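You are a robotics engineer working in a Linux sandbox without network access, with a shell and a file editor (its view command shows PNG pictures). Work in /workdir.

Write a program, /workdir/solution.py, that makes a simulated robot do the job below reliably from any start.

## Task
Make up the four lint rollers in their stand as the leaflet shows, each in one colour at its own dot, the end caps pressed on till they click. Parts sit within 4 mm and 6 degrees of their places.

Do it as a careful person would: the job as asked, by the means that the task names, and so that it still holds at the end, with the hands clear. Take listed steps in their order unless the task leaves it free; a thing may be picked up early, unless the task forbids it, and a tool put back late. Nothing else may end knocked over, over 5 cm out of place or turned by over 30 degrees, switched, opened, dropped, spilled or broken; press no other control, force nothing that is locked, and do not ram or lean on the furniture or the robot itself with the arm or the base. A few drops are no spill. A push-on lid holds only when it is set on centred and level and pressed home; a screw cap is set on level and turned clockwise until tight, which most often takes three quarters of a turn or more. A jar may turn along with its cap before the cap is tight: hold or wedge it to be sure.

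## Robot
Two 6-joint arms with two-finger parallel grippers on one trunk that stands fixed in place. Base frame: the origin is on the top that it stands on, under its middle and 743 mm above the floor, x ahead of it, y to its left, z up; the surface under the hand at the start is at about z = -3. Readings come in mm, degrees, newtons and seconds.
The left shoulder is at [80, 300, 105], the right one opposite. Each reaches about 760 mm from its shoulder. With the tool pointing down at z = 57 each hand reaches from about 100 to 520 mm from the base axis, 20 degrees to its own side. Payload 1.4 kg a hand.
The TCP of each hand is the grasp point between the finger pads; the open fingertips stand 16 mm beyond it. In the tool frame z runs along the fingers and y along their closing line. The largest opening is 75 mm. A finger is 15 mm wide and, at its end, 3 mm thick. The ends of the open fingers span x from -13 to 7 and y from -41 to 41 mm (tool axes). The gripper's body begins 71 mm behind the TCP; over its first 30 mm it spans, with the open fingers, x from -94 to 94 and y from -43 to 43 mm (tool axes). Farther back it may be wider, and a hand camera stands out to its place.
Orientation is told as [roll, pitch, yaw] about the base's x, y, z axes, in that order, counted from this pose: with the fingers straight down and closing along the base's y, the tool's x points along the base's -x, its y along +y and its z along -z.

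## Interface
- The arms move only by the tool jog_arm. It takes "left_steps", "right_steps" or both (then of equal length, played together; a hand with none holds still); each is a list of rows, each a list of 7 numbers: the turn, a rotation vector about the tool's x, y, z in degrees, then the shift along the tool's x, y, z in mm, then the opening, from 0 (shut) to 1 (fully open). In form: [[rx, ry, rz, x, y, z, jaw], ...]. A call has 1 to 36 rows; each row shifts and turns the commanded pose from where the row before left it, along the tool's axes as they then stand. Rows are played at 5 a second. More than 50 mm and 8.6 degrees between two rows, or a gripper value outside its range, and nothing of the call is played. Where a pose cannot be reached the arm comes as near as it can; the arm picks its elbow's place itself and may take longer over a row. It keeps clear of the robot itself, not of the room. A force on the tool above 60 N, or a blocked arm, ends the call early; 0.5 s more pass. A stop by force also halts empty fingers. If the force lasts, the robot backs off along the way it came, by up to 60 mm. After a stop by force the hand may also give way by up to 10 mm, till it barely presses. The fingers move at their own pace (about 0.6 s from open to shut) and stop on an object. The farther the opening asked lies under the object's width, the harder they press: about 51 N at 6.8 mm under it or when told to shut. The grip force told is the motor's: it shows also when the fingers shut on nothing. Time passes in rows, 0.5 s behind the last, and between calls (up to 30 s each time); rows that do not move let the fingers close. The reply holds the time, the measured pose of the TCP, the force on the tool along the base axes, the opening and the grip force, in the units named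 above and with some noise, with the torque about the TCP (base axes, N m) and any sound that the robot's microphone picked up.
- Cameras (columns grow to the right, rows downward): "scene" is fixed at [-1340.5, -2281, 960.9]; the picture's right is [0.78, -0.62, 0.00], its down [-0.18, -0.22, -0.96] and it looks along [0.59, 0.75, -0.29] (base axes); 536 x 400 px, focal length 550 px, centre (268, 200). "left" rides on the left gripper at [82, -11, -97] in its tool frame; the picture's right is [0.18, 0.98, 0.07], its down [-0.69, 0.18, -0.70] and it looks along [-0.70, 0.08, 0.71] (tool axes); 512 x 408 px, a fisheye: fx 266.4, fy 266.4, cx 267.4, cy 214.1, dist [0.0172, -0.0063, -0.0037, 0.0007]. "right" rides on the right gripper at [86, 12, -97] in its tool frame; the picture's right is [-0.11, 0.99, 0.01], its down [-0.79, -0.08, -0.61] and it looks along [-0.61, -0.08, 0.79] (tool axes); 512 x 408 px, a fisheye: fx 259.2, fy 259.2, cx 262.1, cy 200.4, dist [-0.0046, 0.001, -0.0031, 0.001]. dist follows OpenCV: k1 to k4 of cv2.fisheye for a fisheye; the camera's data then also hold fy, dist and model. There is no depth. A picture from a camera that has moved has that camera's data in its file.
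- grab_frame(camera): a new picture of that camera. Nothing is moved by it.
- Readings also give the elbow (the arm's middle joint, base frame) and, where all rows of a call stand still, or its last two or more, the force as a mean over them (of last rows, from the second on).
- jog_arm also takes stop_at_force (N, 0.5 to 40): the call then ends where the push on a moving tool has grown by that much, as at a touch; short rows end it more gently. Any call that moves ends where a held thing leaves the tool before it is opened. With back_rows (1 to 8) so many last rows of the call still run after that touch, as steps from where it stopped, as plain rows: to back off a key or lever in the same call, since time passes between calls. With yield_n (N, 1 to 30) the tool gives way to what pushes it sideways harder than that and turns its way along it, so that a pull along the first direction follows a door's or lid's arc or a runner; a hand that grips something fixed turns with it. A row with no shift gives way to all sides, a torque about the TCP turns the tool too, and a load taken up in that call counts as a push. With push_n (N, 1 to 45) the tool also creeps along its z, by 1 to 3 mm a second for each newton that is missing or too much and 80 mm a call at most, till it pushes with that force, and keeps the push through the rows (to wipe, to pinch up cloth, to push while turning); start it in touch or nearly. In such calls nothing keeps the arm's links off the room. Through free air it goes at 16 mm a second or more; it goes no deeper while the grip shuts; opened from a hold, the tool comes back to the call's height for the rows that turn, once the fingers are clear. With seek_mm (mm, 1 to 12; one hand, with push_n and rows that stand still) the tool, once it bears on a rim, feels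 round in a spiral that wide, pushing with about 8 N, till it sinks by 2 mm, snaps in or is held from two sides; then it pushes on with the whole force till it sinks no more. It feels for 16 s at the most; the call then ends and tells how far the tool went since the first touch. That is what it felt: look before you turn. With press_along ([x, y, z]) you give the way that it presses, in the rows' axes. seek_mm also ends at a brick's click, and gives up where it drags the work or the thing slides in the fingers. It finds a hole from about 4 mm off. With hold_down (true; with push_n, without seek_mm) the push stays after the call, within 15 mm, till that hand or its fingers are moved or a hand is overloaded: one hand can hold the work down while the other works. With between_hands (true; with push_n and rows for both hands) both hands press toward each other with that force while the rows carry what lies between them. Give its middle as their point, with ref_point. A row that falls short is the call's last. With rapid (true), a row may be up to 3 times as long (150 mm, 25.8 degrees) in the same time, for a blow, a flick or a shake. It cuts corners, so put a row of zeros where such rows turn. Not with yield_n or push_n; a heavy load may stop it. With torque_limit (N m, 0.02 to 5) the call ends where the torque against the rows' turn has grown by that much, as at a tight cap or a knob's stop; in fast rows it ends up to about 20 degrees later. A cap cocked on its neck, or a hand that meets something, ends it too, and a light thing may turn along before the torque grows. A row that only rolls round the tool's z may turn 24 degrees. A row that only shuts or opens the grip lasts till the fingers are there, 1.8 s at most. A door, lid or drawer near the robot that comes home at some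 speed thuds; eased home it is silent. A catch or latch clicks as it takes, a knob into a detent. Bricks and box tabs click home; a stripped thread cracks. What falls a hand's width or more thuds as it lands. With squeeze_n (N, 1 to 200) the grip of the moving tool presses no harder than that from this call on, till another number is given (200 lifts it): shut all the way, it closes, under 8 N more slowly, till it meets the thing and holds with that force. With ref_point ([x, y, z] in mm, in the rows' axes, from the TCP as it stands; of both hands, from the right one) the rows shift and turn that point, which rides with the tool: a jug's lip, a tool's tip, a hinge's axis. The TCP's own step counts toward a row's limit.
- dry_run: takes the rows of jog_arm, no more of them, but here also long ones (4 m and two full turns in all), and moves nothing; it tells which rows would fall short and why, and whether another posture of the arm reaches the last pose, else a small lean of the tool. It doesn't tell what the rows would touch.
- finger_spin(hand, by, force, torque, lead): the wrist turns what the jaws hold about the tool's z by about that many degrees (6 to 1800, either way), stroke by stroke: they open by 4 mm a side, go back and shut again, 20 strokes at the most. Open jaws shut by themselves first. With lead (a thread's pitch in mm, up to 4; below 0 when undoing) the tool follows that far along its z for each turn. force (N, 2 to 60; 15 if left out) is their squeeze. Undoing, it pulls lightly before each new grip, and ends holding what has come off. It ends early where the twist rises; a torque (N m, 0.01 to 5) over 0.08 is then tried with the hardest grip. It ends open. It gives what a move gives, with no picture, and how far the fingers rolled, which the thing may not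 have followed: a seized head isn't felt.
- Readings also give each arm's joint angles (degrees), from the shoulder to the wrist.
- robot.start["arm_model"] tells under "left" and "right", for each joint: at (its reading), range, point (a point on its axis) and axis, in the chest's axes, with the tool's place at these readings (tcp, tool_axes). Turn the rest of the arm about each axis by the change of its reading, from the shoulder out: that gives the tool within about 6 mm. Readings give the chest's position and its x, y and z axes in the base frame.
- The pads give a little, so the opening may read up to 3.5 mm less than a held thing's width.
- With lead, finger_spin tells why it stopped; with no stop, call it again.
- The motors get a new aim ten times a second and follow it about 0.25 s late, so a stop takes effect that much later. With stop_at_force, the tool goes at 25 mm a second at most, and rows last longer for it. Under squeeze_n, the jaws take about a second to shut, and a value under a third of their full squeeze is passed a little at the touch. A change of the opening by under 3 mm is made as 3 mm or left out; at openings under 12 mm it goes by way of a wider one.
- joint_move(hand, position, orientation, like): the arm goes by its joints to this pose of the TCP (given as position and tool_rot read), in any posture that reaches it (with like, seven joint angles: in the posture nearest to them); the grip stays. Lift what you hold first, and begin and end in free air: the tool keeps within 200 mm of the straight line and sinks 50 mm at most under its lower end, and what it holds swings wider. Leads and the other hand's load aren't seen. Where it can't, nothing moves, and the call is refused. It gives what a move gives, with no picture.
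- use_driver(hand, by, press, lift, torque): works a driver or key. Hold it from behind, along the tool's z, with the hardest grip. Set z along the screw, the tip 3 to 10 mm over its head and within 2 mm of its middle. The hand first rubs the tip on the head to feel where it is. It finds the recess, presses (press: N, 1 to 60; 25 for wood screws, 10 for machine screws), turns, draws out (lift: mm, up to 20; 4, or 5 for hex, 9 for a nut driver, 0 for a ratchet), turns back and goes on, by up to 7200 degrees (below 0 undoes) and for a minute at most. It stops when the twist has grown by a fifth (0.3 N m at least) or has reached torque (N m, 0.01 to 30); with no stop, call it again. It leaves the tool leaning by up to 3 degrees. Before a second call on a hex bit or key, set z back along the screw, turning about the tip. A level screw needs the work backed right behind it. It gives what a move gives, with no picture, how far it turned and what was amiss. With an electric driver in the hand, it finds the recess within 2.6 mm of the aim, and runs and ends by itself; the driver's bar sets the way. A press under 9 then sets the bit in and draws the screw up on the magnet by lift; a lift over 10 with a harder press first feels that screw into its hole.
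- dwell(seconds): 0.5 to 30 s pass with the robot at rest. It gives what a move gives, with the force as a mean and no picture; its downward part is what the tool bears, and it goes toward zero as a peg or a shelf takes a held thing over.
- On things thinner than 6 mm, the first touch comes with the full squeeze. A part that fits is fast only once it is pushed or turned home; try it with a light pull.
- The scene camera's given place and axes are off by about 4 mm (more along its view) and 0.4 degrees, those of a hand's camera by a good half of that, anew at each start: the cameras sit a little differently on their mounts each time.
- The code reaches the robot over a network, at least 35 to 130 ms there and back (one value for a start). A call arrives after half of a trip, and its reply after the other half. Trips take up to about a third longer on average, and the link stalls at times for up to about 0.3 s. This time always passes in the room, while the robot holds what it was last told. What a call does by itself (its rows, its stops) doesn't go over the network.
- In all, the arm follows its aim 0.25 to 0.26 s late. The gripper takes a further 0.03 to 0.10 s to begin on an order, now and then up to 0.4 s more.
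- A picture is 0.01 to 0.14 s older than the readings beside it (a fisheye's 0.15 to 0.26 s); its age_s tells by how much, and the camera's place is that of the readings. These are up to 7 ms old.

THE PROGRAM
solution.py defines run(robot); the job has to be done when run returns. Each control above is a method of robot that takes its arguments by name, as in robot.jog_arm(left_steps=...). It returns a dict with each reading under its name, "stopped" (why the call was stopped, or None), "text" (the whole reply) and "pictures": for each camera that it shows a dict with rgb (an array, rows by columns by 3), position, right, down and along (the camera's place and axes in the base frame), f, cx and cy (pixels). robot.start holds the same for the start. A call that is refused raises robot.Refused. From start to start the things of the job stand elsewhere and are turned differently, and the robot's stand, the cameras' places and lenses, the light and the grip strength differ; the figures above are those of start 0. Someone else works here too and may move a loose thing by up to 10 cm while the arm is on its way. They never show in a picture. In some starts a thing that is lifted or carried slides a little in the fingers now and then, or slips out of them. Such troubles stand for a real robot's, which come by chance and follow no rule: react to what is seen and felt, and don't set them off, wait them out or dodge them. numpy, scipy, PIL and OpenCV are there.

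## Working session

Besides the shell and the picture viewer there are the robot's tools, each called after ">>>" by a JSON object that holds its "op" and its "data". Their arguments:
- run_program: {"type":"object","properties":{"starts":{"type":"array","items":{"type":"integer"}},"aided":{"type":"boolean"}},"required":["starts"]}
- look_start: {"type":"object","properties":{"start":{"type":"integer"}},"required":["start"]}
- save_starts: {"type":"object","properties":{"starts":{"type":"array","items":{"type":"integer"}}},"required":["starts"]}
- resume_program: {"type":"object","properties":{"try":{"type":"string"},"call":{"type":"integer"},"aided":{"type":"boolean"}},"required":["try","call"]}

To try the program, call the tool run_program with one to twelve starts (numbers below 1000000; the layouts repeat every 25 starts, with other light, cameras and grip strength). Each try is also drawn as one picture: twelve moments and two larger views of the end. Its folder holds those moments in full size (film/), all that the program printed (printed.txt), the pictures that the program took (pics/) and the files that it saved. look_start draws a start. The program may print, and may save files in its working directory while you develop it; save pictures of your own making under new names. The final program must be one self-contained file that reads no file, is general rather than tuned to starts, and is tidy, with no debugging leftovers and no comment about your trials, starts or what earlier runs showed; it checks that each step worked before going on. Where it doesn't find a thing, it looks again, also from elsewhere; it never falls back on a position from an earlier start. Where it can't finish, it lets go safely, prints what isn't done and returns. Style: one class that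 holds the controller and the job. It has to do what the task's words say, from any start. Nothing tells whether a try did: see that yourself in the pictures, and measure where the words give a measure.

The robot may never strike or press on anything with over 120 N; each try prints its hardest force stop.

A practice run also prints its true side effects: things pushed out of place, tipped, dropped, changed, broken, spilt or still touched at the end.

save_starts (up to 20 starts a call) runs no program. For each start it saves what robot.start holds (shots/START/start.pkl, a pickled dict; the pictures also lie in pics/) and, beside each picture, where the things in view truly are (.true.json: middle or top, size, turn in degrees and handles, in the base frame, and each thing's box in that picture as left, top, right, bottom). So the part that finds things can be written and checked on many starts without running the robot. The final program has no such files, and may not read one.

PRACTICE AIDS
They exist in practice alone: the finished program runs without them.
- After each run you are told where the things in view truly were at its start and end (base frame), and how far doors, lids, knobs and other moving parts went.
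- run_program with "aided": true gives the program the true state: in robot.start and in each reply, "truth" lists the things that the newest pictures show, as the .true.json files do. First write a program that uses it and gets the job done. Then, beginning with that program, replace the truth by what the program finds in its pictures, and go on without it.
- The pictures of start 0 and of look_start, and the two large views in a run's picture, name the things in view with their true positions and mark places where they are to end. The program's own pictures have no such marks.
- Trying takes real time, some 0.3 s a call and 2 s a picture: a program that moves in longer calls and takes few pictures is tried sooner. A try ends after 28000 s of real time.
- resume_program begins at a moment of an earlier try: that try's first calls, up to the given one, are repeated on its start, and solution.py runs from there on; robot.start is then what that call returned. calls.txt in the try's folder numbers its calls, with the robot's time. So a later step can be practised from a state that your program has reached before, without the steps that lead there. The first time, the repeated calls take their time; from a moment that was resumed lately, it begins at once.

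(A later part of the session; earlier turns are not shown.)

```bash
cd /workdir && ls && wc -l src/*.py w_dev.py build.py mk.sh fake.py && cat build.py mk.sh w_dev.py
```

```text
base.py
build.py
cam0.py
dev.py
ed.py
fake.py
kfit.py
kfit2.py
kin0.py
lay.py
mk.sh
mont.py
ortho.py
pics
runs
sfm.py
shots
show.py
smoke.py
solution.py
src
start0
t1.py
t10.py
t11.py
t2.py
t3.py
t4.py
t5.py
t6.py
t7.py
t8.py
t9.py
tmp
w_dev.py
w_fr.py
w_lag.py
w_survey.py
   322 src/a_geometry.py
   295 src/b_vision.py
   436 src/c_belief.py
   299 src/d_motion.py
   197 src/e_plan.py
   232 src/f_job.py
    68 w_dev.py
    18 build.py
     7 mk.sh
    71 fake.py
  1945 total
import sys,dev
GUARD='''

import faulthandler as _fh
_run=run
def run(robot):
    f=open('watchdog.txt','w')
    class G:
        start=robot.start;Refused=robot.Refused
        def __getattr__(s,name):
            def call(**k):
                _fh.cancel_dump_traceback_later();r=getattr(robot,name)(**k);_fh.dump_traceback_later(240,exit=True,file=f);return r
            return call
    _fh.dump_traceback_later(240,exit=True,file=f)
    try: _run(G())
    finally: _fh.cancel_dump_traceback_later()
'''
open('/workdir/solution.py','w').write(dev.source()+''.join(open(f).read() for f in sys.argv[1:])+(GUARD if sys.argv[1].startswith('w_') else ''))
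#!/bin/bash
# mk.sh [run_start call] : build the logging version, optionally resuming from a checkpoint
cd /workdir; python build.py w_dev.py
[ -n "$1" ] && sed -i "s#RESUME=None#RESUME='/workdir/runs/$1/c$(printf %04d $2).pkl'#" solution.py
[ -n "$1" ] && python -c "import base64,zlib;print('CKPT=%r'%base64.b64encode(zlib.compress(open('runs/$1/c%04d.pkl'%$2,'rb').read())))" >> solution.py
[ -n "$SB" ] && sed -i "s#SETBACKS=3;#SETBACKS=$SB;#" solution.py
python -c "import solution" && grep -o "SETBACKS=[0-9]*;.*" solution.py

import pickle,time,traceback,os
np.set_printoptions(precision=2,suppress=True,linewidth=200)
DR=[];SETBACKS=3;RESUME=None
class Proxy:
    def __init__(s,robot): s.r=robot;s.n=0;s.start=robot.start;s.Refused=robot.Refused
    def __getattr__(s,name):
        def call(**k):
            s.n+=1;r=getattr(s.r,name)(**k)
            extra=[l for l in r['text'].split('\n') if l and not l.startswith(('t:','left_','right_','chest','left joints','right joints','stops so'))] if name!='grab_frame' else []
            if extra: P('  !!',name,*extra)
            return r
        return call
def P(*a): print(RB.n,*a,file=LOG,flush=True)
def nm(t): return t.colour[0]+t.kind+(str(t.slot//6%4) if t.colour=='grey' else '')
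class Dev(RollerJob):
    def picture(s,arm):
        pic=s.robot.grab_frame(camera=arm.hand)['pictures'][arm.hand];rb=s.robot;s.robot=Record(grab_frame=lambda camera:{'pictures':{camera:pic}})
        v=super().picture(arm);s.robot=rb;v.n=RB.n
        if len(SV)<22 and not RESUME:
            SV.append(dict(h=arm.hand,r=s.reading,pic=pic,slack=arm.slack))
            if len(SV)==22: pickle.dump(dict(log=SV,start=RB.start),open('log.pkl','wb'))
        else: pickle.dump((s.state(False),arm.hand,pic),open('v%04d.pkl'%RB.n,'wb'))
        return v
    def state(s,full=True): return {k:v for k,v in vars(s).items() if k!='robot' and (full or k!='bare')}
    def survey(s):
        if RESUME:
            return
        super().survey();P('SURVEY bench %.1f scale %.3f'%(s.bench,s.scale),'missing',[nm(t) for t in s.things if not t.rest])
    def study(s,v):
        super().study(v);h=[a.held for a in s.arms.values() if a.held]
        P('  look',v.arm.hand,'seen',sum(x is True for x in v.seen.values()),'missed',*[nm(t) for t in s.things if v.seen.get(t.slot) is False],
          *([('| held',v.seen[h[0].slot]),h[0].p,h[0].R[:,2]] if h else []));return v
    def carry_out(s,m):
        pickle.dump(s.state(),open('c%04d.pkl'%RB.n,'wb'))
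        P('MOVE t=%.0f real=%.0f'%(s.reading['t'],time.time()-T0),nm(m.thing),m.arm.hand,m.seat.name or m.seat.place,'merit %.1f lean %.0f h %.0f slide %d'%(m.merit,angle_between(m.picking.R[:,2],-Z),m.picking.p[2],m.placing.slide),m.thing.p.round(),m.placing.postures[0].round())
        try: super().carry_out(m)
        except RuntimeError as e: P('SETBACK',e,[f.name for f in traceback.extract_tb(e.__traceback__)]);raise
        P(' placed',*s.offset_from(m.seat,m.thing),'tilt %.1f'%angle_between(s.pose(m.thing)[1][:,2],Z))
    def drive(s,arm,path,free=True):
        q0=arm.q.copy();super().drive(arm,path,free);DR.append((RB.n,arm.hand,arm.held and arm.held.kind,free,q0,path[-1]-s.joint_errors(arm,path[-1]),arm.command.copy(),arm.q.copy()))
    def push_down(s,arm):
        s.pushing=True;r=super().push_down(arm);s.pushing=False;return r
    def press_on(s,cap):
        pickle.dump(s.state(),open('c%04d.pkl'%RB.n,'wb'));P('PRESS',cap.colour)
        try: super().press_on(cap)
        except RuntimeError as e: P('SETBACK',e,[f.name for f in traceback.extract_tb(e.__traceback__)]);raise
    def play(s,arm,*a,**k):
        super().play(arm,*a,**k)
        if getattr(s,'pushing',0): p,R=s.read_pose(arm.hand);P('   push',(p+R@FINGERTIPS).round(1),s.reading[arm.hand+'_contact_force'],(arm.command-arm.q).round(1),arm.command[3].round())
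    def set_jaws(s,arm,*a):
        super().set_jaws(arm,*a);P(' jaws',np.array(a),arm.opening,s.reading[arm.hand+'_gripper_force'])
    def glide(s,arm,p,R,*a,**k):
        super().glide(arm,p,R,*a,**k);P('   glide',p.round(1),'err',(s.pose(arm)[0]-p).round(1),'F',s.reading[arm.hand+'_contact_force'])
    def offset_from(s,seat,thing):
        r=super().offset_from(seat,thing);P('    over mouth %.1f'%(r[0]-seat.entry),r[1][:2]);return r
def run(robot):
    global RB,LOG,SV,T0
    RB,LOG,SV,T0=Proxy(robot),open('log.txt','w'),[],time.time()
    if RESUME:
        import base64,zlib
        j=Dev.__new__(Dev);j.robot=RB;vars(j).update(pickle.loads(zlib.decompress(base64.b64decode(CKPT))));RB.n=int(RESUME[-8:-4])
        for t in j.things: vars(t).setdefault('home',False)
        P('RESUME',[j.read_pose(h)[0]-robot.start[h+'_position'] for h in SIDE if h+'_position' in robot.start])
    else: j=Dev(RB)
    try: j.run() if hasattr(j,'run') else j.work()
    except Exception as e: P(traceback.format_exc());print('EXC',repr(e))
    pickle.dump(j.state(),open('c%04d.pkl'%RB.n,'wb'));pickle.dump(DR,open('drives.pkl','wb'));P('END real=%.0f'%(time.time()-T0))
```

```bash
cd /workdir && cat src/a_geometry.py
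```

```text
"""Make up four lint rollers in their stand with a two-armed robot.

The order is the leaflet's: handles, guard rings, cores, refills, end caps.

The hand cameras first survey the bench. One Kalman filter then holds the poses of all parts together with the
errors of both arms, and every picture refines it by the outlines of the parts. Each part is looked at again before
it is taken, measured in the fingers, lined up over its seat with both cameras, lowered, and checked where it sits.

Lengths are in mm, angles in degrees and forces in newtons. A pose is a point p and a rotation matrix R.
"""
from types import SimpleNamespace as Record

import cv2
import numpy as np
from scipy.optimize import least_squares
from scipy.spatial import ConvexHull
from scipy.spatial.transform import Rotation

# ---------------------------------------------------------------------------------------------------- geometry

X, Y, Z = np.eye(3)
DEGREE = np.pi / 180
TOOL_DOWN = np.diag([-1.0, 1.0, -1.0])


def length(v):
    return np.sqrt(np.sum(np.square(v), axis=-1))


def unit(v):
    return v / (length(v)[..., None] + 1e-12)


def turn(axis, degrees):
    """Rotation(s) about the x, y or z axis, which is given as 0, 1 or 2."""
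    angle = np.radians(degrees)
    i, j = (axis + 1) % 3, (axis + 2) % 3
    R = np.zeros(np.shape(angle) + (3, 3))
    R[..., axis, axis] = 1
    R[..., i, i] = R[..., j, j] = np.cos(angle)
    R[..., j, i] = np.sin(angle)
    R[..., i, j] = -R[..., j, i]
    return R


def rotation(vector):
    return Rotation.from_rotvec(vector, degrees=True).as_matrix()


def rotation_vector(R):
    return Rotation.from_matrix(R).as_rotvec(degrees=True)


def angle_between(a, b):
    return np.degrees(np.arctan2(length(np.cross(a, b)), np.sum(a * b, axis=-1)))


def align(a, b):
    """The smallest rotation that takes direction a to direction b."""
    return rotation(unit(np.cross(a, b)) * angle_between(a, b))


def twist_map(origin, R, point):
    """Takes a small shift and turn of a frame, in the axes R, to the shift and turn of a point that rides on it."""
    M = np.zeros((6, 6))
    M[:3, :3] = M[3:, 3:] = R
    M[:3, 3:] = np.cross(R.T, point - origin).T * DEGREE
    return M


def eased(steps):
    """Shares of a way that is this many full steps long, with a gentle start and end."""
    count = int(np.ceil(steps + min(steps, 2) + 1e-6))
    speeds = np.minimum(np.minimum(np.arange(1, count + 1), np.arange(count, 0, -1)), 3)
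    return np.cumsum(speeds) / speeds.sum()


def tool_axes(heading, tilt):
    """Tool rotation(s) with a level closing line and the fingers raised from straight down toward the heading."""
    return turn(2, heading) @ turn(1, -np.asarray(tilt, float)) @ TOOL_DOWN


# ---------------------------------------------------------------------------------------------------- the arms

SIDE = {"left": 1, "right": -1}
OTHER = {"left": "right", "right": "left"}
SHOULDER = {hand: np.array([60.0, 300.0 * side, 105.0]) for hand, side in SIDE.items()}
SHOULDER_OFFSET, UPPER_ARM, FOREARM, WRIST = 20.0, 264.0, np.array([245.0, 0.0, 60.0]), 74.0
WRIST_TO_TCP = np.array([44.0, 0.0, 166.3])
FLANGE = turn(1, 90)
JOINT_LOW = np.array([-135.0, -80.0, -66.0, -84.0, -78.0, -112.0])
JOINT_HIGH = np.array([135.0, 112.0, 80.0, 85.0, 78.0, 112.0])
JOINT_STOPS = np.array([[-146.0, -87.0, -87.0, -87.0, -87.0, -117.0], [146.0, 117.0, 84.0, 87.0, 87.0, 117.0]])
LINK_MASSES = (1.47, 0.98, 0.47, 0.4, 0.7)
JOINT_REACH = np.array([5.5, 5.5, 5.5, 4.5, 4.0, 3.0])
STIFFNESS = np.array([80.0, 80.0, 80.0, 10.0, 10.0, 10.0]) * DEGREE
FULL_OPENING = 75.0
MAST = [(np.array(start, float), np.array(end, float), radius) for start, end, radius in (
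    ([-5, 0, -10], [-5, 0, 62], 60), ([0, 0, 0], [0, 0, 122], 48), ([0, 0, 115], [-140, 0, 500], 30))]

# How far each joint stops short of its command: by friction, by friction for each N m, by sag for each N m, and anyway.
LAG = np.array([[0.32, 0, 0, 0], [0.17, 0.125, 0, -0.1], [0.15, 0.125, 0, -0.1], [0.55, 0.37, 0, -0.05],
                [0.5, 0.5, 0, 0], [0.43, 0.2, 0, 0]])
LAG_SPREAD = np.array([[0.08, 0, 0, 0.03]] + 2 * [[0.08, 0.03, 0.03, 0.08]] + 3 * [[0.12, 0.15, 0.12, 0.06]])

# Corners of the convex pieces of a finger (y counts from its pad) and of the palm, in the tool frame.
FINGER = (np.array([[7, 0, 16], [7, 3, 16], [-6, 0, 16], [-6, 3, 16], [7, 0, -70], [7, 30, -70], [7, 30, -46],
                    [-55, 0, -35], [-55, 10, -35], [-55, 0, -70], [-55, 23, -70]], float),
          np.array([[-55, 0, -35], [-55, 10, -35], [-55, 0, -70], [-55, 23, -70], [-102, 0, -52], [-102, 22, -52],
                    [-102, 0, -70], [-102, 22, -70]], float))
FINGERTIPS = FINGER[0][0]
PALM = np.array([[x, y, z] for x in (-104, 8) for y in (-42, 42) for z in (-135, -63)], float)

# Balls (x, y, z, radius) that cover the links, each in the frame of its link.
LINK_BALLS = [np.array(balls, float) for balls in (
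    [[0, 0, -65, 46], [20, 0, 0, 46]],
    [[0, 0, z, 43] for z in (55, 105, 155, 205)],
    [[0, 0, 0, 48], [45, 0, 55, 42]] + [[x, 0, 60, 37] for x in (95, 145, 195)],
    [[0, 0, 0, 40], [64, 0, 50, 35], [64, 0, 80, 36]])]
HAND_BALLS = np.array([[-44, 0, z, 32] for z in (-180, -145, -112)]
                      + [[x, y, -80, 19] for x in (-88, -48, -9) for y in (-24, 0, 24)], float)
FINGER_BALLS = np.array([[3.5, 1.5, 12.5, 4], [-5, 1.5, 10, 4.5], [2, 3, 2, 5.5], [-13, 2.5, 0, 6], [0, 6, -12, 8],
                         [-24, 4, -14, 9], [-3, 12, -30, 12], [-38, 8, -33, 13], [-6, 17, -52, 16],
                         [-45, 12, -55, 16], [-86, 11, -61, 15]], float)


def arm_chain(hand, q):
    """Joint points, joint axes, link frames and tool pose for one or many sets of joint angles."""
    q = np.asarray(q, float)
    base = turn(2, q[..., 0])
    upper = base @ turn(1, q[..., 1])
    fore = upper @ turn(1, q[..., 2])
    wrist = fore @ turn(1, q[..., 3])
    R = wrist @ turn(2, -q[..., 4]) @ turn(0, q[..., 5]) @ FLANGE
    shoulder = SHOULDER[hand] + SHOULDER_OFFSET * base[..., 0]
    elbow = shoulder + UPPER_ARM * upper[..., 2]
    knuckle = elbow + fore @ FOREARM
    centre = knuckle + WRIST * wrist[..., 0]
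    points = [np.broadcast_to(SHOULDER[hand], elbow.shape), shoulder, elbow, knuckle, centre, centre]
    axes = [base[..., 2], base[..., 1], base[..., 1], base[..., 1], -wrist[..., 2], R[..., 2]]
    return Record(points=np.stack(points, -2), axes=np.stack(axes, -2), frames=(base, upper, fore, wrist),
                  p=centre + R @ WRIST_TO_TCP, R=R)


def joint_angles(hand, p, R):
    """Joint angles, with the elbow up, for one or many tool poses; NaN where a pose is out of reach."""
    centre = p - R @ WRIST_TO_TCP - SHOULDER[hand]
    swing = np.degrees(np.arctan2(centre[..., 1], centre[..., 0]))
    M = turn(2, -swing) @ R @ FLANGE.T
    sideways = -np.degrees(np.arcsin(np.clip(M[..., 1, 0], -1, 1)))
    pitch = np.degrees(np.arctan2(-M[..., 2, 0], M[..., 0, 0]))
    M = turn(2, sideways) @ turn(1, -pitch) @ M
    roll = np.degrees(np.arctan2(M[..., 2, 1], M[..., 1, 1]))
    out = length(centre[..., :2]) - SHOULDER_OFFSET - WRIST * np.cos(pitch * DEGREE)
    up = centre[..., 2] + WRIST * np.sin(pitch * DEGREE)
    fore = length(FOREARM)
    cosine = (out ** 2 + up ** 2 - UPPER_ARM ** 2 - fore ** 2) / (2 * UPPER_ARM * fore)
    bend = np.where(np.abs(cosine) <= 1, np.arccos(np.clip(cosine, -1, 1)), np.nan)
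    shoulder = np.degrees(np.arctan2(out, up) - np.arctan2(fore * np.sin(bend), UPPER_ARM + fore * np.cos(bend)))
    elbow = np.degrees(bend + np.arctan2(FOREARM[2], FOREARM[0])) - 90
    return np.stack([swing, shoulder, elbow, pitch - shoulder - elbow, sideways, roll], -1)


def joint_room(q):
    """How far the joints stay from their limits; below zero where a posture can't be taken."""
    return np.nan_to_num(np.minimum(q - JOINT_LOW, JOINT_HIGH - q), nan=-99).min(-1)


def arm_jacobian(chain, point):
    """Shift and turn of a point on the hand for one degree of each joint."""
    return np.vstack([np.cross(chain.axes, point - chain.points).T * DEGREE, chain.axes.T])


def gravity_torques(chain):
    """The torque (N m) that the arm's own weight puts on each joint."""
    points = chain.points
    centres = [*(points[1:5] + points[2:6]) / 2, points[5] + chain.R @ [20, 0, 80]]
    torques = np.zeros(6)
    for link, (centre, mass) in enumerate(zip(centres, LINK_MASSES), 2):
        torques[:link] -= 9.81e-3 * mass * np.cross(chain.axes, centre - points)[:link, 2]
    return torques


def deflection(chain, point, force):
    """How far the commands have to lead the joints for the hand to push with a force at a point."""
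    return np.cross(chain.axes, point - chain.points) @ force / 1000 / STIFFNESS


def gripper_pieces(opening):
    """Corners of the gripper's convex pieces in the tool frame."""
    return [(piece + Y * opening / 2) * [1, side, 1] for piece in FINGER for side in (1, -1)] + [PALM]


def gripper_balls(opening, camera):
    """Balls that cover the gripper and its camera in the tool frame; those of the fingers come last."""
    body = camera + [6, 0, -12]
    stalk = [[*np.array([-15, 0, -124]) * (1 - k) + body * k, 9] for k in (0.25, 0.45, 0.65)]
    fingers = [(FINGER_BALLS + [0, opening / 2, 0, 0]) * [1, side, 1, 1] for side in (1, -1)]
    return np.vstack([HAND_BALLS, stalk, [[*body, 20]], *fingers])


def arm_balls(hand, q, tool_balls):
    """Centres (postures x balls x 3) and radii of the balls that cover an arm, from the shoulder out."""
    chain = arm_chain(hand, q)
    frames = [(chain.points[:, i], chain.frames[i], balls) for i, balls in enumerate(LINK_BALLS)]
    frames.append((chain.p, chain.R, tool_balls))
    centres = [p[:, None] + balls[:, :3] @ R.transpose(0, 2, 1) for p, R, balls in frames]
    return np.concatenate(centres, 1), np.concatenate([balls[:, 3] for _, _, balls in frames])


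def cylinder_distance(points, start, end, radius):
    half = length(end - start) / 2
    offset = points - (start + end) / 2
    along = offset @ unit(end - start)
    side = np.sqrt(np.maximum(np.einsum("...i,...i", offset, offset) - along ** 2, 0)) - radius
    ends = np.abs(along) - half
    return np.where((side > 0) & (ends > 0), np.hypot(side, ends), np.maximum(side, ends))


def ball_gaps(points, centres, radii):
    """For rows of points, the distance from each to the nearest ball of the same row."""
    squares = np.sum(points ** 2, 2)[:, :, None] + np.sum(centres ** 2, 2)[:, None]
    return (np.sqrt(np.abs(squares - 2 * points @ centres.transpose(0, 2, 1))) - radii).min(2)


def box_distance(points, centre, R, half):
    excess = np.abs((points - centre) @ R) - half
    return length(np.maximum(excess, 0)) + np.minimum(excess.max(-1), 0)


# ---------------------------------------------------------------------------------------------------- the parts

COLOURS = ("red", "orange", "green", "blue")
TINTS = ("grey", "bench", "wood") + COLOURS

# Sections (radius, height) of the parts, anticlockwise, for a kit of scale 1; the true scale is measured.
PROFILES = {kind: np.array(profile, float) for kind, profile in {
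    "handle": [[0, 0], [9.3, 0], [10.8, 1.5], [11, 35], [12.9, 52], [13.5, 66], [13, 79], [11.3, 91], [4.8, 91],
               [4.7, 208], [2.6, 211], [0, 211]],
    "ring": [[5.7, 0], [24.5, 0], [24.5, 9.5], [5.7, 9.5]],
    "core": [[5.6, 0], [18.7, 0], [18.7, 99.7], [5.6, 99.7]],
    "refill": [[19.35, 0], [24, 0], [24, 101], [19.35, 101]],
    "cap": [[0, 0], [21, 0], [21, 14.5], [19.5, 16], [0, 16]],
    "socket": [[13.1, 9.7], [18.2, 9.7], [18.2, 41.2], [13.1, 41.2]],
    "dot": [[0, 9.7], [9.1, 9.7], [9.1, 9.9], [0, 9.9]]}.items()}
RADIUS = {kind: profile[:, 0].max() for kind, profile in PROFILES.items()}
HEIGHT = {kind: profile[:, 1].max() for kind, profile in PROFILES.items()}
GRIP_LENGTH, ROD_RADIUS = 91.0, 4.8
STAND_HALF = np.array([159.0, 45.5, 4.85])
SOCKET_PITCH, SOCKET_ROW, DOT_ROW = 79.05, -9.0, 27.9


def socket_place(index):
    return np.array([(index - 1.5) * SOCKET_PITCH, SOCKET_ROW, 0.0])


def solids_of(thing):
    """The solids of revolution of a thing, each as its profile, its place in the thing's frame and its tint."""
    if thing.kind != "stand":
        return [(PROFILES[thing.kind], np.zeros(3), thing.colour)]
    dots = [(PROFILES["dot"], socket_place(i) + Y * (DOT_ROW - SOCKET_ROW), colour)
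            for i, colour in enumerate(thing.order)]
    return dots + [(PROFILES["socket"], socket_place(i), "grey") for i in range(len(thing.order))]


def outline(profile, eye, spacing, with_creases):
    """Points, tangents and outward directions along the edges of a solid seen from eye, and which are creases."""
    edges = np.roll(profile, -1, 0) - profile
    normals = unit(edges[:, ::-1] * [1, -1])
    out, bearing = np.hypot(eye[0], eye[1]) + 1e-9, np.arctan2(eye[1], eye[0])
    level = normals[:, 1] * (eye[2] - profile[:, 1]) - normals[:, 0] * profile[:, 0]
    rows = []
    for i, (corner, edge, normal) in enumerate(zip(profile, edges, normals)):
        if corner[0] > 0 and normals[i - 1] @ edge < 0:
            angles = np.linspace(0, 2 * np.pi, max(12, int(2 * np.pi * corner[0] / spacing)), endpoint=False) + 0.1
            before, after = (normals[k, 0] * out * np.cos(angles) + level[k] > 0 for k in (i - 1, i))
            crease = before & after & with_creases
            rows += [[angles[k], *corner, 0, 0, 1, *(normals[i - 1] + normal), crease[k]]
                     for k in np.flatnonzero((before != after) | crease)]
        if corner[0] > 0 and abs(level[i]) < abs(normal[0]) * out:
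            angle, count = np.arccos(-level[i] / (normal[0] * out)), round(length(edge) / spacing)
            rows += [[side * angle, *(corner + edge * (k + 0.5) / count), *unit(edge), 0, *normal, False]
                     for side in (1, -1) for k in range(count)]
    rows = np.array(rows, float).reshape(-1, 9)
    frames = turn(2, np.degrees(rows[:, 0] + bearing))
    radial, around = frames[..., 0], frames[..., 1]
    return (radial * rows[:, 1:2] + Z * rows[:, 2:3], radial * rows[:, 3:4] + Z * rows[:, 4:5] + around * rows[:, 5:6],
            radial * rows[:, 6:7] + Z * rows[:, 7:8], rows[:, 8] > 0)


def hidden_by_solid(profile, eye, points):
    """Which points a solid hides from the eye; all are given in the solid's frame."""
    edges = np.roll(profile, -1, 0) - profile
    nr, nz = unit(edges[:, ::-1] * [1, -1]).T
    rays = points - eye
    offset = nr * profile[:, 0] + nz * (profile[:, 1] - eye[2])
    a = nr ** 2 * np.sum(rays[:, :2] ** 2, 1)[:, None] - (nz * rays[:, 2:]) ** 2
    b = nr ** 2 * (rays[:, :2] @ eye[:2])[:, None] + offset * nz * rays[:, 2:]
    c = nr ** 2 * (eye[:2] @ eye[:2]) - offset ** 2
    root = np.sqrt(np.maximum(b * b - a * c, 0))
    t = np.stack([-b - root, -b + root]) / (a + 1e-12)
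    hits = eye + t[..., None] * rays[:, None]
    dr, dz = np.hypot(hits[..., 0], hits[..., 1]) - profile[:, 0], hits[..., 2] - profile[:, 1]
    share = (dr * edges[:, 0] + dz * edges[:, 1]) / np.sum(edges ** 2, 1)
    on_face = (np.abs(nr * dr + nz * dz) < 0.02) & (share >= 0) & (share <= 1)
    return (on_face & (t > 0) & (t < 1 - 2 / length(rays)[:, None])).any((0, 2))


def hidden_by_piece(corners, eye, points, margin):
    """Which points a convex piece, grown by the margin, hides from the eye."""
    planes = ConvexHull(corners).equations
    rate = (points - eye) @ planes[:, :3].T
    t = -(planes[:, :3] @ eye + planes[:, 3] - margin) / (rate + 1e-12)
    enter, leave = np.where(rate < 0, t, 0).max(1), np.where(rate > 0, t, 1).min(1)
    return (enter < leave) & (enter < 1 - 5 / length(points - eye))


def hidden_by_balls(centres, radii, eye, points):
    along = np.clip(unit(points - eye) @ (centres - eye).T, 0, length(points - eye)[:, None] - 8)
    return (length(eye + along[..., None] * unit(points - eye)[:, None] - centres) < radii).any(1)
```

```bash
cd /workdir && cat src/b_vision.py
```

```text
# ---------------------------------------------------------------------------------------------------- pictures

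CELL = 2.0
BENCH_GRID = np.stack(np.meshgrid(np.arange(-70, 780, CELL), np.arange(-800, 640, CELL), [0.0], indexing="ij"),
                      -1)[:, :, 0].astype(np.float32)


def lens_stretch(lens, angle):
    k, square = lens["dist"], angle * angle
    return 1 + square * (k[0] + square * (k[1] + square * (k[2] + square * k[3])))


def project(lens, points):
    """Fisheye pixels of points that are given in the camera's frame."""
    out = np.hypot(points[..., 0], points[..., 1]) + 1e-9
    angle = np.minimum(np.arctan2(out, points[..., 2]), 1.4)
    stretch = angle * lens_stretch(lens, angle) / out
    return points[..., :2] * stretch[..., None] * [lens["f"], lens["fy"]] + [lens["cx"], lens["cy"]]


def pixel_rays(lens, pixels):
    flat = (np.asarray(pixels, float) - [lens["cx"], lens["cy"]]) / [lens["f"], lens["fy"]]
    angle = out = length(flat)[..., None] + 1e-9
    for _ in range(10):
        angle = out / lens_stretch(lens, angle)
    return np.concatenate([flat * np.sin(angle) / out, np.cos(angle)], -1)


def pixels_of(view, points):
    return project(view.lens, (points - view.p) @ view.R)


def on_level(view, pixels, height):
    """Where the rays through these pixels meet the level plane at this height."""
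    rays = pixel_rays(view.lens, pixels) @ view.R.T
    return view.p + rays * ((height - view.p[2]) / np.minimum(rays[..., 2:], -0.01))


def sample(image, pixels, interpolation=cv2.INTER_LINEAR):
    """The image's values at a row or a grid of pixels; zero outside of it."""
    grid = np.asarray(pixels, np.float32)
    values = cv2.remap(image, grid.reshape(-1, grid.shape[-2], 2), None, interpolation)
    return values.reshape(grid.shape[:-1] + image.shape[2:])


def develop(picture, mount, opening):
    """Balance a picture on the grey of the fingers, name each pixel's tint and mark where the room is seen.

    Glossy orange looks like wood: the tints count it as wood, the paints as orange.
    """
    image = picture["rgb"].astype(np.float32)
    gripper = np.zeros(image.shape[:2], np.uint8)
    for corners in gripper_pieces(opening):
        for face in corners[ConvexHull(corners).simplices]:
            border = np.linspace(face, np.roll(face, -1, 0), 8, axis=1).reshape(-1, 3)
            cv2.fillPoly(gripper, [project(picture, (border - mount[0]) @ mount[1]).round().astype(np.int32)], 1)
    rows, columns = np.indices(gripper.shape)
    radius = np.hypot(columns - picture["cx"], rows - picture["cy"]).astype(int)
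    brightness = np.bincount(radius.ravel(), image.mean(2).ravel()) / np.maximum(np.bincount(radius.ravel()), 1)
    lit = radius < np.flatnonzero(brightness > 0.3 * brightness[200:240].mean())[-1] - 5
    lit[:3] = lit[-3:] = lit[:, :3] = lit[:, -3:] = False
    smooth = cv2.GaussianBlur(image, (0, 0), 0.9)
    fingers = smooth[(cv2.erode(gripper, np.ones((21, 21))) > 0) & lit]
    cast = np.median((fingers + 1) / (fingers.mean(1, keepdims=True) + 1), 0)
    tone = np.log(smooth / cast + 4)
    warm, cold = tone[..., 0] - tone[..., 1], tone[..., 2] - tone[..., 1]
    room = lit & (cv2.dilate(gripper, np.ones((13, 13))) == 0)
    likely = room & (warm < -0.16) & (warm + cold > -0.8) & (cold < 0.15)
    bench = np.array([np.median(warm[likely]), np.median(cold[likely])] if likely.sum() > 3000 else [-0.3, -0.07])
    hue = np.degrees(np.arctan2(-cold, warm))
    vivid = length(np.diff(np.sqrt(smooth / cast + 3), axis=2))
    vivid /= np.clip(np.median(vivid[likely]), 0.9, 1.7) if likely.sum() > 3000 else 1.2
    tints = np.zeros(gripper.shape, np.uint8)
    for tint, where in (("bench", warm * bench[0] + cold * bench[1] > 0.55 * bench @ bench),
                        ("wood", warm - cold > 0.3),
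                        ("red", (np.abs(hue) <= 38) & ((warm > 0.45) | (vivid > 1.9))),
                        ("orange", (hue > 38) & (warm > 0.3) & (warm - cold > 0.88)),
                        ("green", (hue > 110) & (hue < 170) & (vivid > 1.65)),
                        ("green", (warm < -0.3) & (cold < -0.22) & (warm + cold < min(bench.sum() - 0.36, -0.78))),
                        ("blue", (hue < -100) & (hue > -170) & ((cold > 0.3) | (vivid > 1.6)))):
        tints[where] = TINTS.index(tint)
    paints = np.where((tints == TINTS.index("wood")) & (vivid > 1.5), np.uint8(TINTS.index("orange")), tints)
    lens = {key: picture[key] for key in ("f", "fy", "cx", "cy", "dist")}
    return Record(lens=lens, image=image / cast, tints=tints, paints=paints, vivid=vivid, lit=lit.astype(np.uint8),
                  room=room.astype(np.uint8), dark=float(np.median(fingers)))


def edge_candidates(view, edge, reach):
    """For each outline point, the offsets along its normal of the likeliest edges, and how good they are."""
    steps = np.arange(-reach - 3, reach + 3.1, 0.5)
    line = edge.pixels[:, None] + steps[:, None] * edge.normals[:, None]
    along = edge.normals[:, None, ::-1] * [1, -1]
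    colours = cv2.blur(sum(sample(view.image, line + k * along) for k in (-1.2, 0, 1.2)) / 3, (3, 1))
    change = np.roll(colours, -2, 1) - np.roll(colours, 2, 1)
    slope = length(change - 0.55 * change.mean(2, keepdims=True))
    contrast = slope / (colours.mean(2) + 12)
    own, vivid = sample(view.paints, line, cv2.INTER_NEAREST) == edge.tints[:, None], sample(view.vivid, line)
    inside, outside = np.roll(own, 4, 1) | np.roll(own, 6, 1), np.roll(own, -4, 1) & np.roll(own, -5, 1)
    doubt = np.where(edge.tints[:, None] == TINTS.index("grey"), np.where(edge.creases, 1.0, 0.7)[:, None],
                     np.roll(vivid, -5, 1) < 0.75 * np.roll(vivid, 5, 1))
    before, after = np.roll(slope, 1, 1), np.roll(slope, -1, 1)
    peak = (slope >= before) & (slope > after) & (contrast > 0.05) & (np.abs(steps) <= reach)
    merit = peak * inside * np.where(outside, doubt, 1) * contrast / (contrast + 0.12)
    offsets = steps + 0.25 * (after - before) / np.maximum(2 * slope - before - after, 1e-6)
    best = np.argsort(-merit, 1)[:, :4]
    merit = np.take_along_axis(merit, best, 1)
    return np.where(merit > 0, np.take_along_axis(offsets, best, 1), 0), merit


def match_edges(jacobian, offsets, merit, starts, widths):
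    """The change, in standard deviations, that lays the outline best onto the edges, and each point's edge."""
    change = starts
    for width in widths:
        miss = offsets - (change @ jacobian.T)[..., None]
        fit = merit * np.exp(-0.5 * (miss / width) ** 2)
        weights = fit.max(2)
        chosen = offsets[np.arange(len(offsets)), fit.argmax(2)]
        weighted = jacobian.T * (4 * weights / width ** 2)[:, None]
        change = np.linalg.solve(weighted @ jacobian + np.eye(starts.shape[1]), weighted @ chosen[..., None])[..., 0]
    best = np.argmax(weights.sum(1) - 0.1 * np.sum(change ** 2, 1))
    return change[best], chosen[best], weights[best]


def round_blobs(view):
    """The whole, roundish patches of each colour in a picture."""
    blobs = []
    inner = cv2.erode(view.room, np.ones((5, 5)))
    brightness = cv2.GaussianBlur(view.image.max(2), (0, 0), 0.8)
    for colour in COLOURS:
        mask = cv2.morphologyEx((view.paints == TINTS.index(colour)).astype(np.uint8), cv2.MORPH_OPEN, np.ones((3, 3)))
        for border in cv2.findContours(mask, cv2.RETR_EXTERNAL, cv2.CHAIN_APPROX_NONE)[0]:
            pixels = border[:, 0]
            if cv2.contourArea(border) < 40 or not inner[pixels[:, 1], pixels[:, 0]].all():
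                continue
            centre, axes, angle = cv2.fitEllipse(border)
            shape = turn(2, angle)[:2, :2] * axes / 2
            if min(axes) < 0.35 * max(axes) or np.std(length((pixels - centre) @ np.linalg.inv(shape).T)) > 0.075:
                continue
            disc = np.mgrid[-0.4:0.41:0.05, -0.4:0.41:0.05].reshape(2, -1).T @ shape.T + centre
            middle = sample(brightness, disc)
            blobs.append(Record(view=view, colour=colour, centre=np.array(centre), border=pixels,
                                holed=middle.min() < 0.62 * np.percentile(middle, 75)))
    return blobs


def name_blob(blob, bench):
    """Which kind of part a blob is, judged by its size on the bench, and where its middle lies; else None."""
    for kind in ["ring"] if blob.holed else ["cap", "dot"]:
        height = bench + PROFILES[kind][:, 1].mean()
        middle = on_level(blob.view, blob.centre, height)
        sight = unit(middle - blob.view.p)
        width = np.ptp(on_level(blob.view, blob.border, height) @ unit(np.cross(sight, Z)))
        if sight[2] < -0.42 and 0.72 < width / (2 * RADIUS[kind]) < 1.3:
            return kind, middle
    return None


def gather_blobs(blobs, bench, tolerance):
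    """For each kind and colour, the blobs that most pictures place alike, and that place."""
    sightings = {}
    for blob in blobs:
        named = name_blob(blob, bench)
        if named:
            sightings.setdefault((named[0], blob.colour), []).append((blob, named[1]))
    groups = {}
    for key, seen in sightings.items():
        places = np.array([place for _, place in seen])
        steep = np.array([-unit(place - blob.view.p)[2] for blob, place in seen])
        near = length(places[:, None] - places) < tolerance
        members = np.flatnonzero(near[np.argmax(near @ steep ** 2)])
        groups[key] = Record(blobs=[seen[i][0] for i in members], place=np.median(places[members], 0))
    return groups


def plan_view(view, height):
    """Pixels of the bench grid raised to this height, and where the picture shows them well."""
    points = BENCH_GRID + np.float32(Z * height - view.p)
    pixels = project(view.lens, points @ view.R.astype(np.float32)).astype(np.float32)
    steep = view.p[2] - height > 0.27 * length(points)
    return pixels, (sample(view.room, pixels, cv2.INTER_NEAREST) > 0) & steep


def tint_shares(views, height):
    """For each cell at this height, the share of the pictures that show each tint there, and how many show it."""
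    counts = np.zeros((len(TINTS),) + BENCH_GRID.shape[:2], np.float32)
    for view in views:
        pixels, seen = plan_view(view, height)
        counts += (sample(view.tints, pixels, cv2.INTER_NEAREST) == np.arange(len(TINTS))[:, None, None]) & seen
    total = counts.sum(0)
    return dict(zip(TINTS, counts / np.maximum(total, 1))), total


def lying_handle(share, scale):
    """Foot and direction of the handle-shaped patch in a map of one colour's share; else None."""
    mask = cv2.morphologyEx((share > 0.5).astype(np.uint8), cv2.MORPH_CLOSE, np.ones((3, 3)))
    count, labels = cv2.connectedComponents(mask)
    for label in range(1, count):
        points = BENCH_GRID[labels == label].astype(float)
        if len(points) * CELL ** 2 < 1500:
            continue
        middle = points.mean(0)
        axis = np.linalg.svd(points - middle, full_matrices=False)[2][0]
        axis *= np.sign(np.sum(((points - middle) @ axis) ** 3))
        along = (points - middle) @ axis
        if 0.7 < np.ptp(along) / (HEIGHT["handle"] * scale) < 1.2:
            return middle + axis * along.min(), axis
    return None


def upright_tubes(views, bench, scale):
    """Likely places of upright cores and refills, best first: their rims coincide when seen at their own height."""
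    top = bench + HEIGHT["core"] * scale
    slopes, count = np.zeros((2,) + BENCH_GRID.shape[:2], np.float32), 0
    for view in views:
        pixels, seen = plan_view(view, top)
        slope = np.array(np.gradient(sample(np.log(view.image.mean(2) + 8), pixels)))
        slopes += seen * slope / (np.hypot(*slope) + 0.06)
        count = count + seen
    slopes /= count + 0.7
    grey = np.min([cv2.blur(np.where(seen > 0, shares["grey"], 0.8).astype(np.float32), (9, 9))
                   for shares, seen in (tint_shares(views, height) for height in (top - 5, (top + bench) / 2))], 0)
    offsets = np.mgrid[-15:16, -15:16] * CELL
    distance = np.hypot(*offsets) + 1e-9

    def rim(radius):
        band = np.exp(-0.5 * ((distance - radius * scale) / 1.3) ** 2)
        return sum(cv2.filter2D(slopes[i], -1, band * offsets[i] / distance / band.sum()) for i in (0, 1))

    scores = {"core": rim(PROFILES["core"][0, 0]), "refill": (rim(PROFILES["refill"][0, 0] - 0.7)
                                                                - rim(RADIUS["refill"] + 0.7)) / 1.5}
    found = []
    for kind, score in scores.items():
        score = score * (grey > 0.75)
        for cell in np.argwhere((score > 0.15) & (score == cv2.dilate(score, np.ones((15, 15))))):
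            found.append((score[tuple(cell)], kind, BENCH_GRID[tuple(cell)] + Z * bench))
    return [(kind, place) for _, kind, place in sorted(found, key=lambda entry: -entry[0])]


def lying_tubes(views, kind, bench, scale):
    """Likely feet and directions of a core or refill that has fallen over, best first: grey patches of its size."""
    radius, half = RADIUS[kind] * scale, HEIGHT[kind] * scale / 2
    shares, seen = tint_shares(views, bench + radius)
    grey = np.where(seen > 0, shares["grey"] ** 2, 0.5).astype(np.float32)
    frames, scores = turn(2, np.arange(0, 180, 6)), []
    for frame in frames:
        along, across = np.abs(np.tensordot(frame[:2, :2].T, np.mgrid[-35:36, -35:36] * CELL, 1))
        outside = np.maximum(along - half, across - radius)
        body, border = outside < 0, np.abs(outside - 6) < 4
        scores.append(cv2.filter2D(grey, -1, body / body.sum() - border / border.sum()))
    score, heading = np.max(scores, 0), np.argmax(scores, 0)
    cells = map(tuple, np.argwhere((score > 0.3) & (score == cv2.dilate(score, np.ones((15, 15))))))
    return [(BENCH_GRID[cell] + Z * (bench + radius) - half * frames[heading[cell], :, 0], frames[heading[cell], :, 0])
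            for cell in sorted(cells, key=lambda cell: -score[cell])[:6]]


def leaflet_boxes(views, bench, tubes):
    """Boxes round the leaflets that lean back behind the work, from the straight edges where they meet the bench."""
    paper, bare = np.zeros((2,) + BENCH_GRID.shape[:2])
    for view in views:
        pixels, seen = plan_view(view, bench)
        free = np.ones_like(view.room)
        for tube in tubes:
            rims = [tube + turn(2, np.arange(0, 360, 30)) @ [28, 0, height] for height in (0, 55, 110)]
            cv2.fillConvexPoly(free, cv2.convexHull(pixels_of(view, np.vstack(rims)).astype(np.int32)), 0)
        seen &= sample(free, pixels, cv2.INTER_NEAREST) > 0
        tints = sample(view.tints, pixels, cv2.INTER_NEAREST)
        paper += seen & (tints == TINTS.index("grey")) & (sample(view.image.mean(2), pixels) > 2 * view.dark)
        bare += seen & (tints == TINTS.index("bench"))
    bare, paper = bare > 0.25 * paper, paper > 4 * bare
    front = BENCH_GRID[paper & np.roll(paper, -3, 0) & ~np.roll(paper, 1, 0) & np.roll(bare, 4, 0)].astype(float)
    front = front[front[:, 0] > 330]
    boxes = []
    while len(front) > 25:
        normals = turn(2, np.arange(-35, 35.1, 0.5)) @ X
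        depths = (normals @ front.T / 2).astype(int) + 400
        votes = np.array([np.convolve(np.bincount(row, minlength=1200), np.ones(3), "same") for row in depths])
        i, depth = np.unravel_index(votes.argmax(), votes.shape)
        if votes[i, depth] < 25:
            break
        normal, along = normals[i], np.cross(Z, normals[i])
        on_line = front[np.abs(depths[i] - depth) <= 1]
        front = front[np.abs(depths[i] - depth) > 5]
        origin = normal * np.mean(on_line @ normal)
        spots = np.arange(-900, 700, 4.0)
        behind = origin + 12 * normal + spots[:, None] * along
        gaps = spots[sample(cv2.blur(bare.astype(np.float32), (5, 5)),
                            (behind - BENCH_GRID[0, 0])[:, 1::-1] / CELL) > 0.6]
        gaps = np.r_[spots[0], gaps, spots[-1]]
        for k in np.flatnonzero(np.histogram(on_line @ along, gaps)[0] >= 12):
            R = np.column_stack([normal, along, Z]) @ turn(1, 31)
            half = np.array([60, (gaps[k + 1] - gaps[k]) / 2, 175])
            boxes.append((origin + Z * bench + along * (gaps[k] + half[1]) + R @ (half * [1, 0, 1]), R, half))
    return boxes
```

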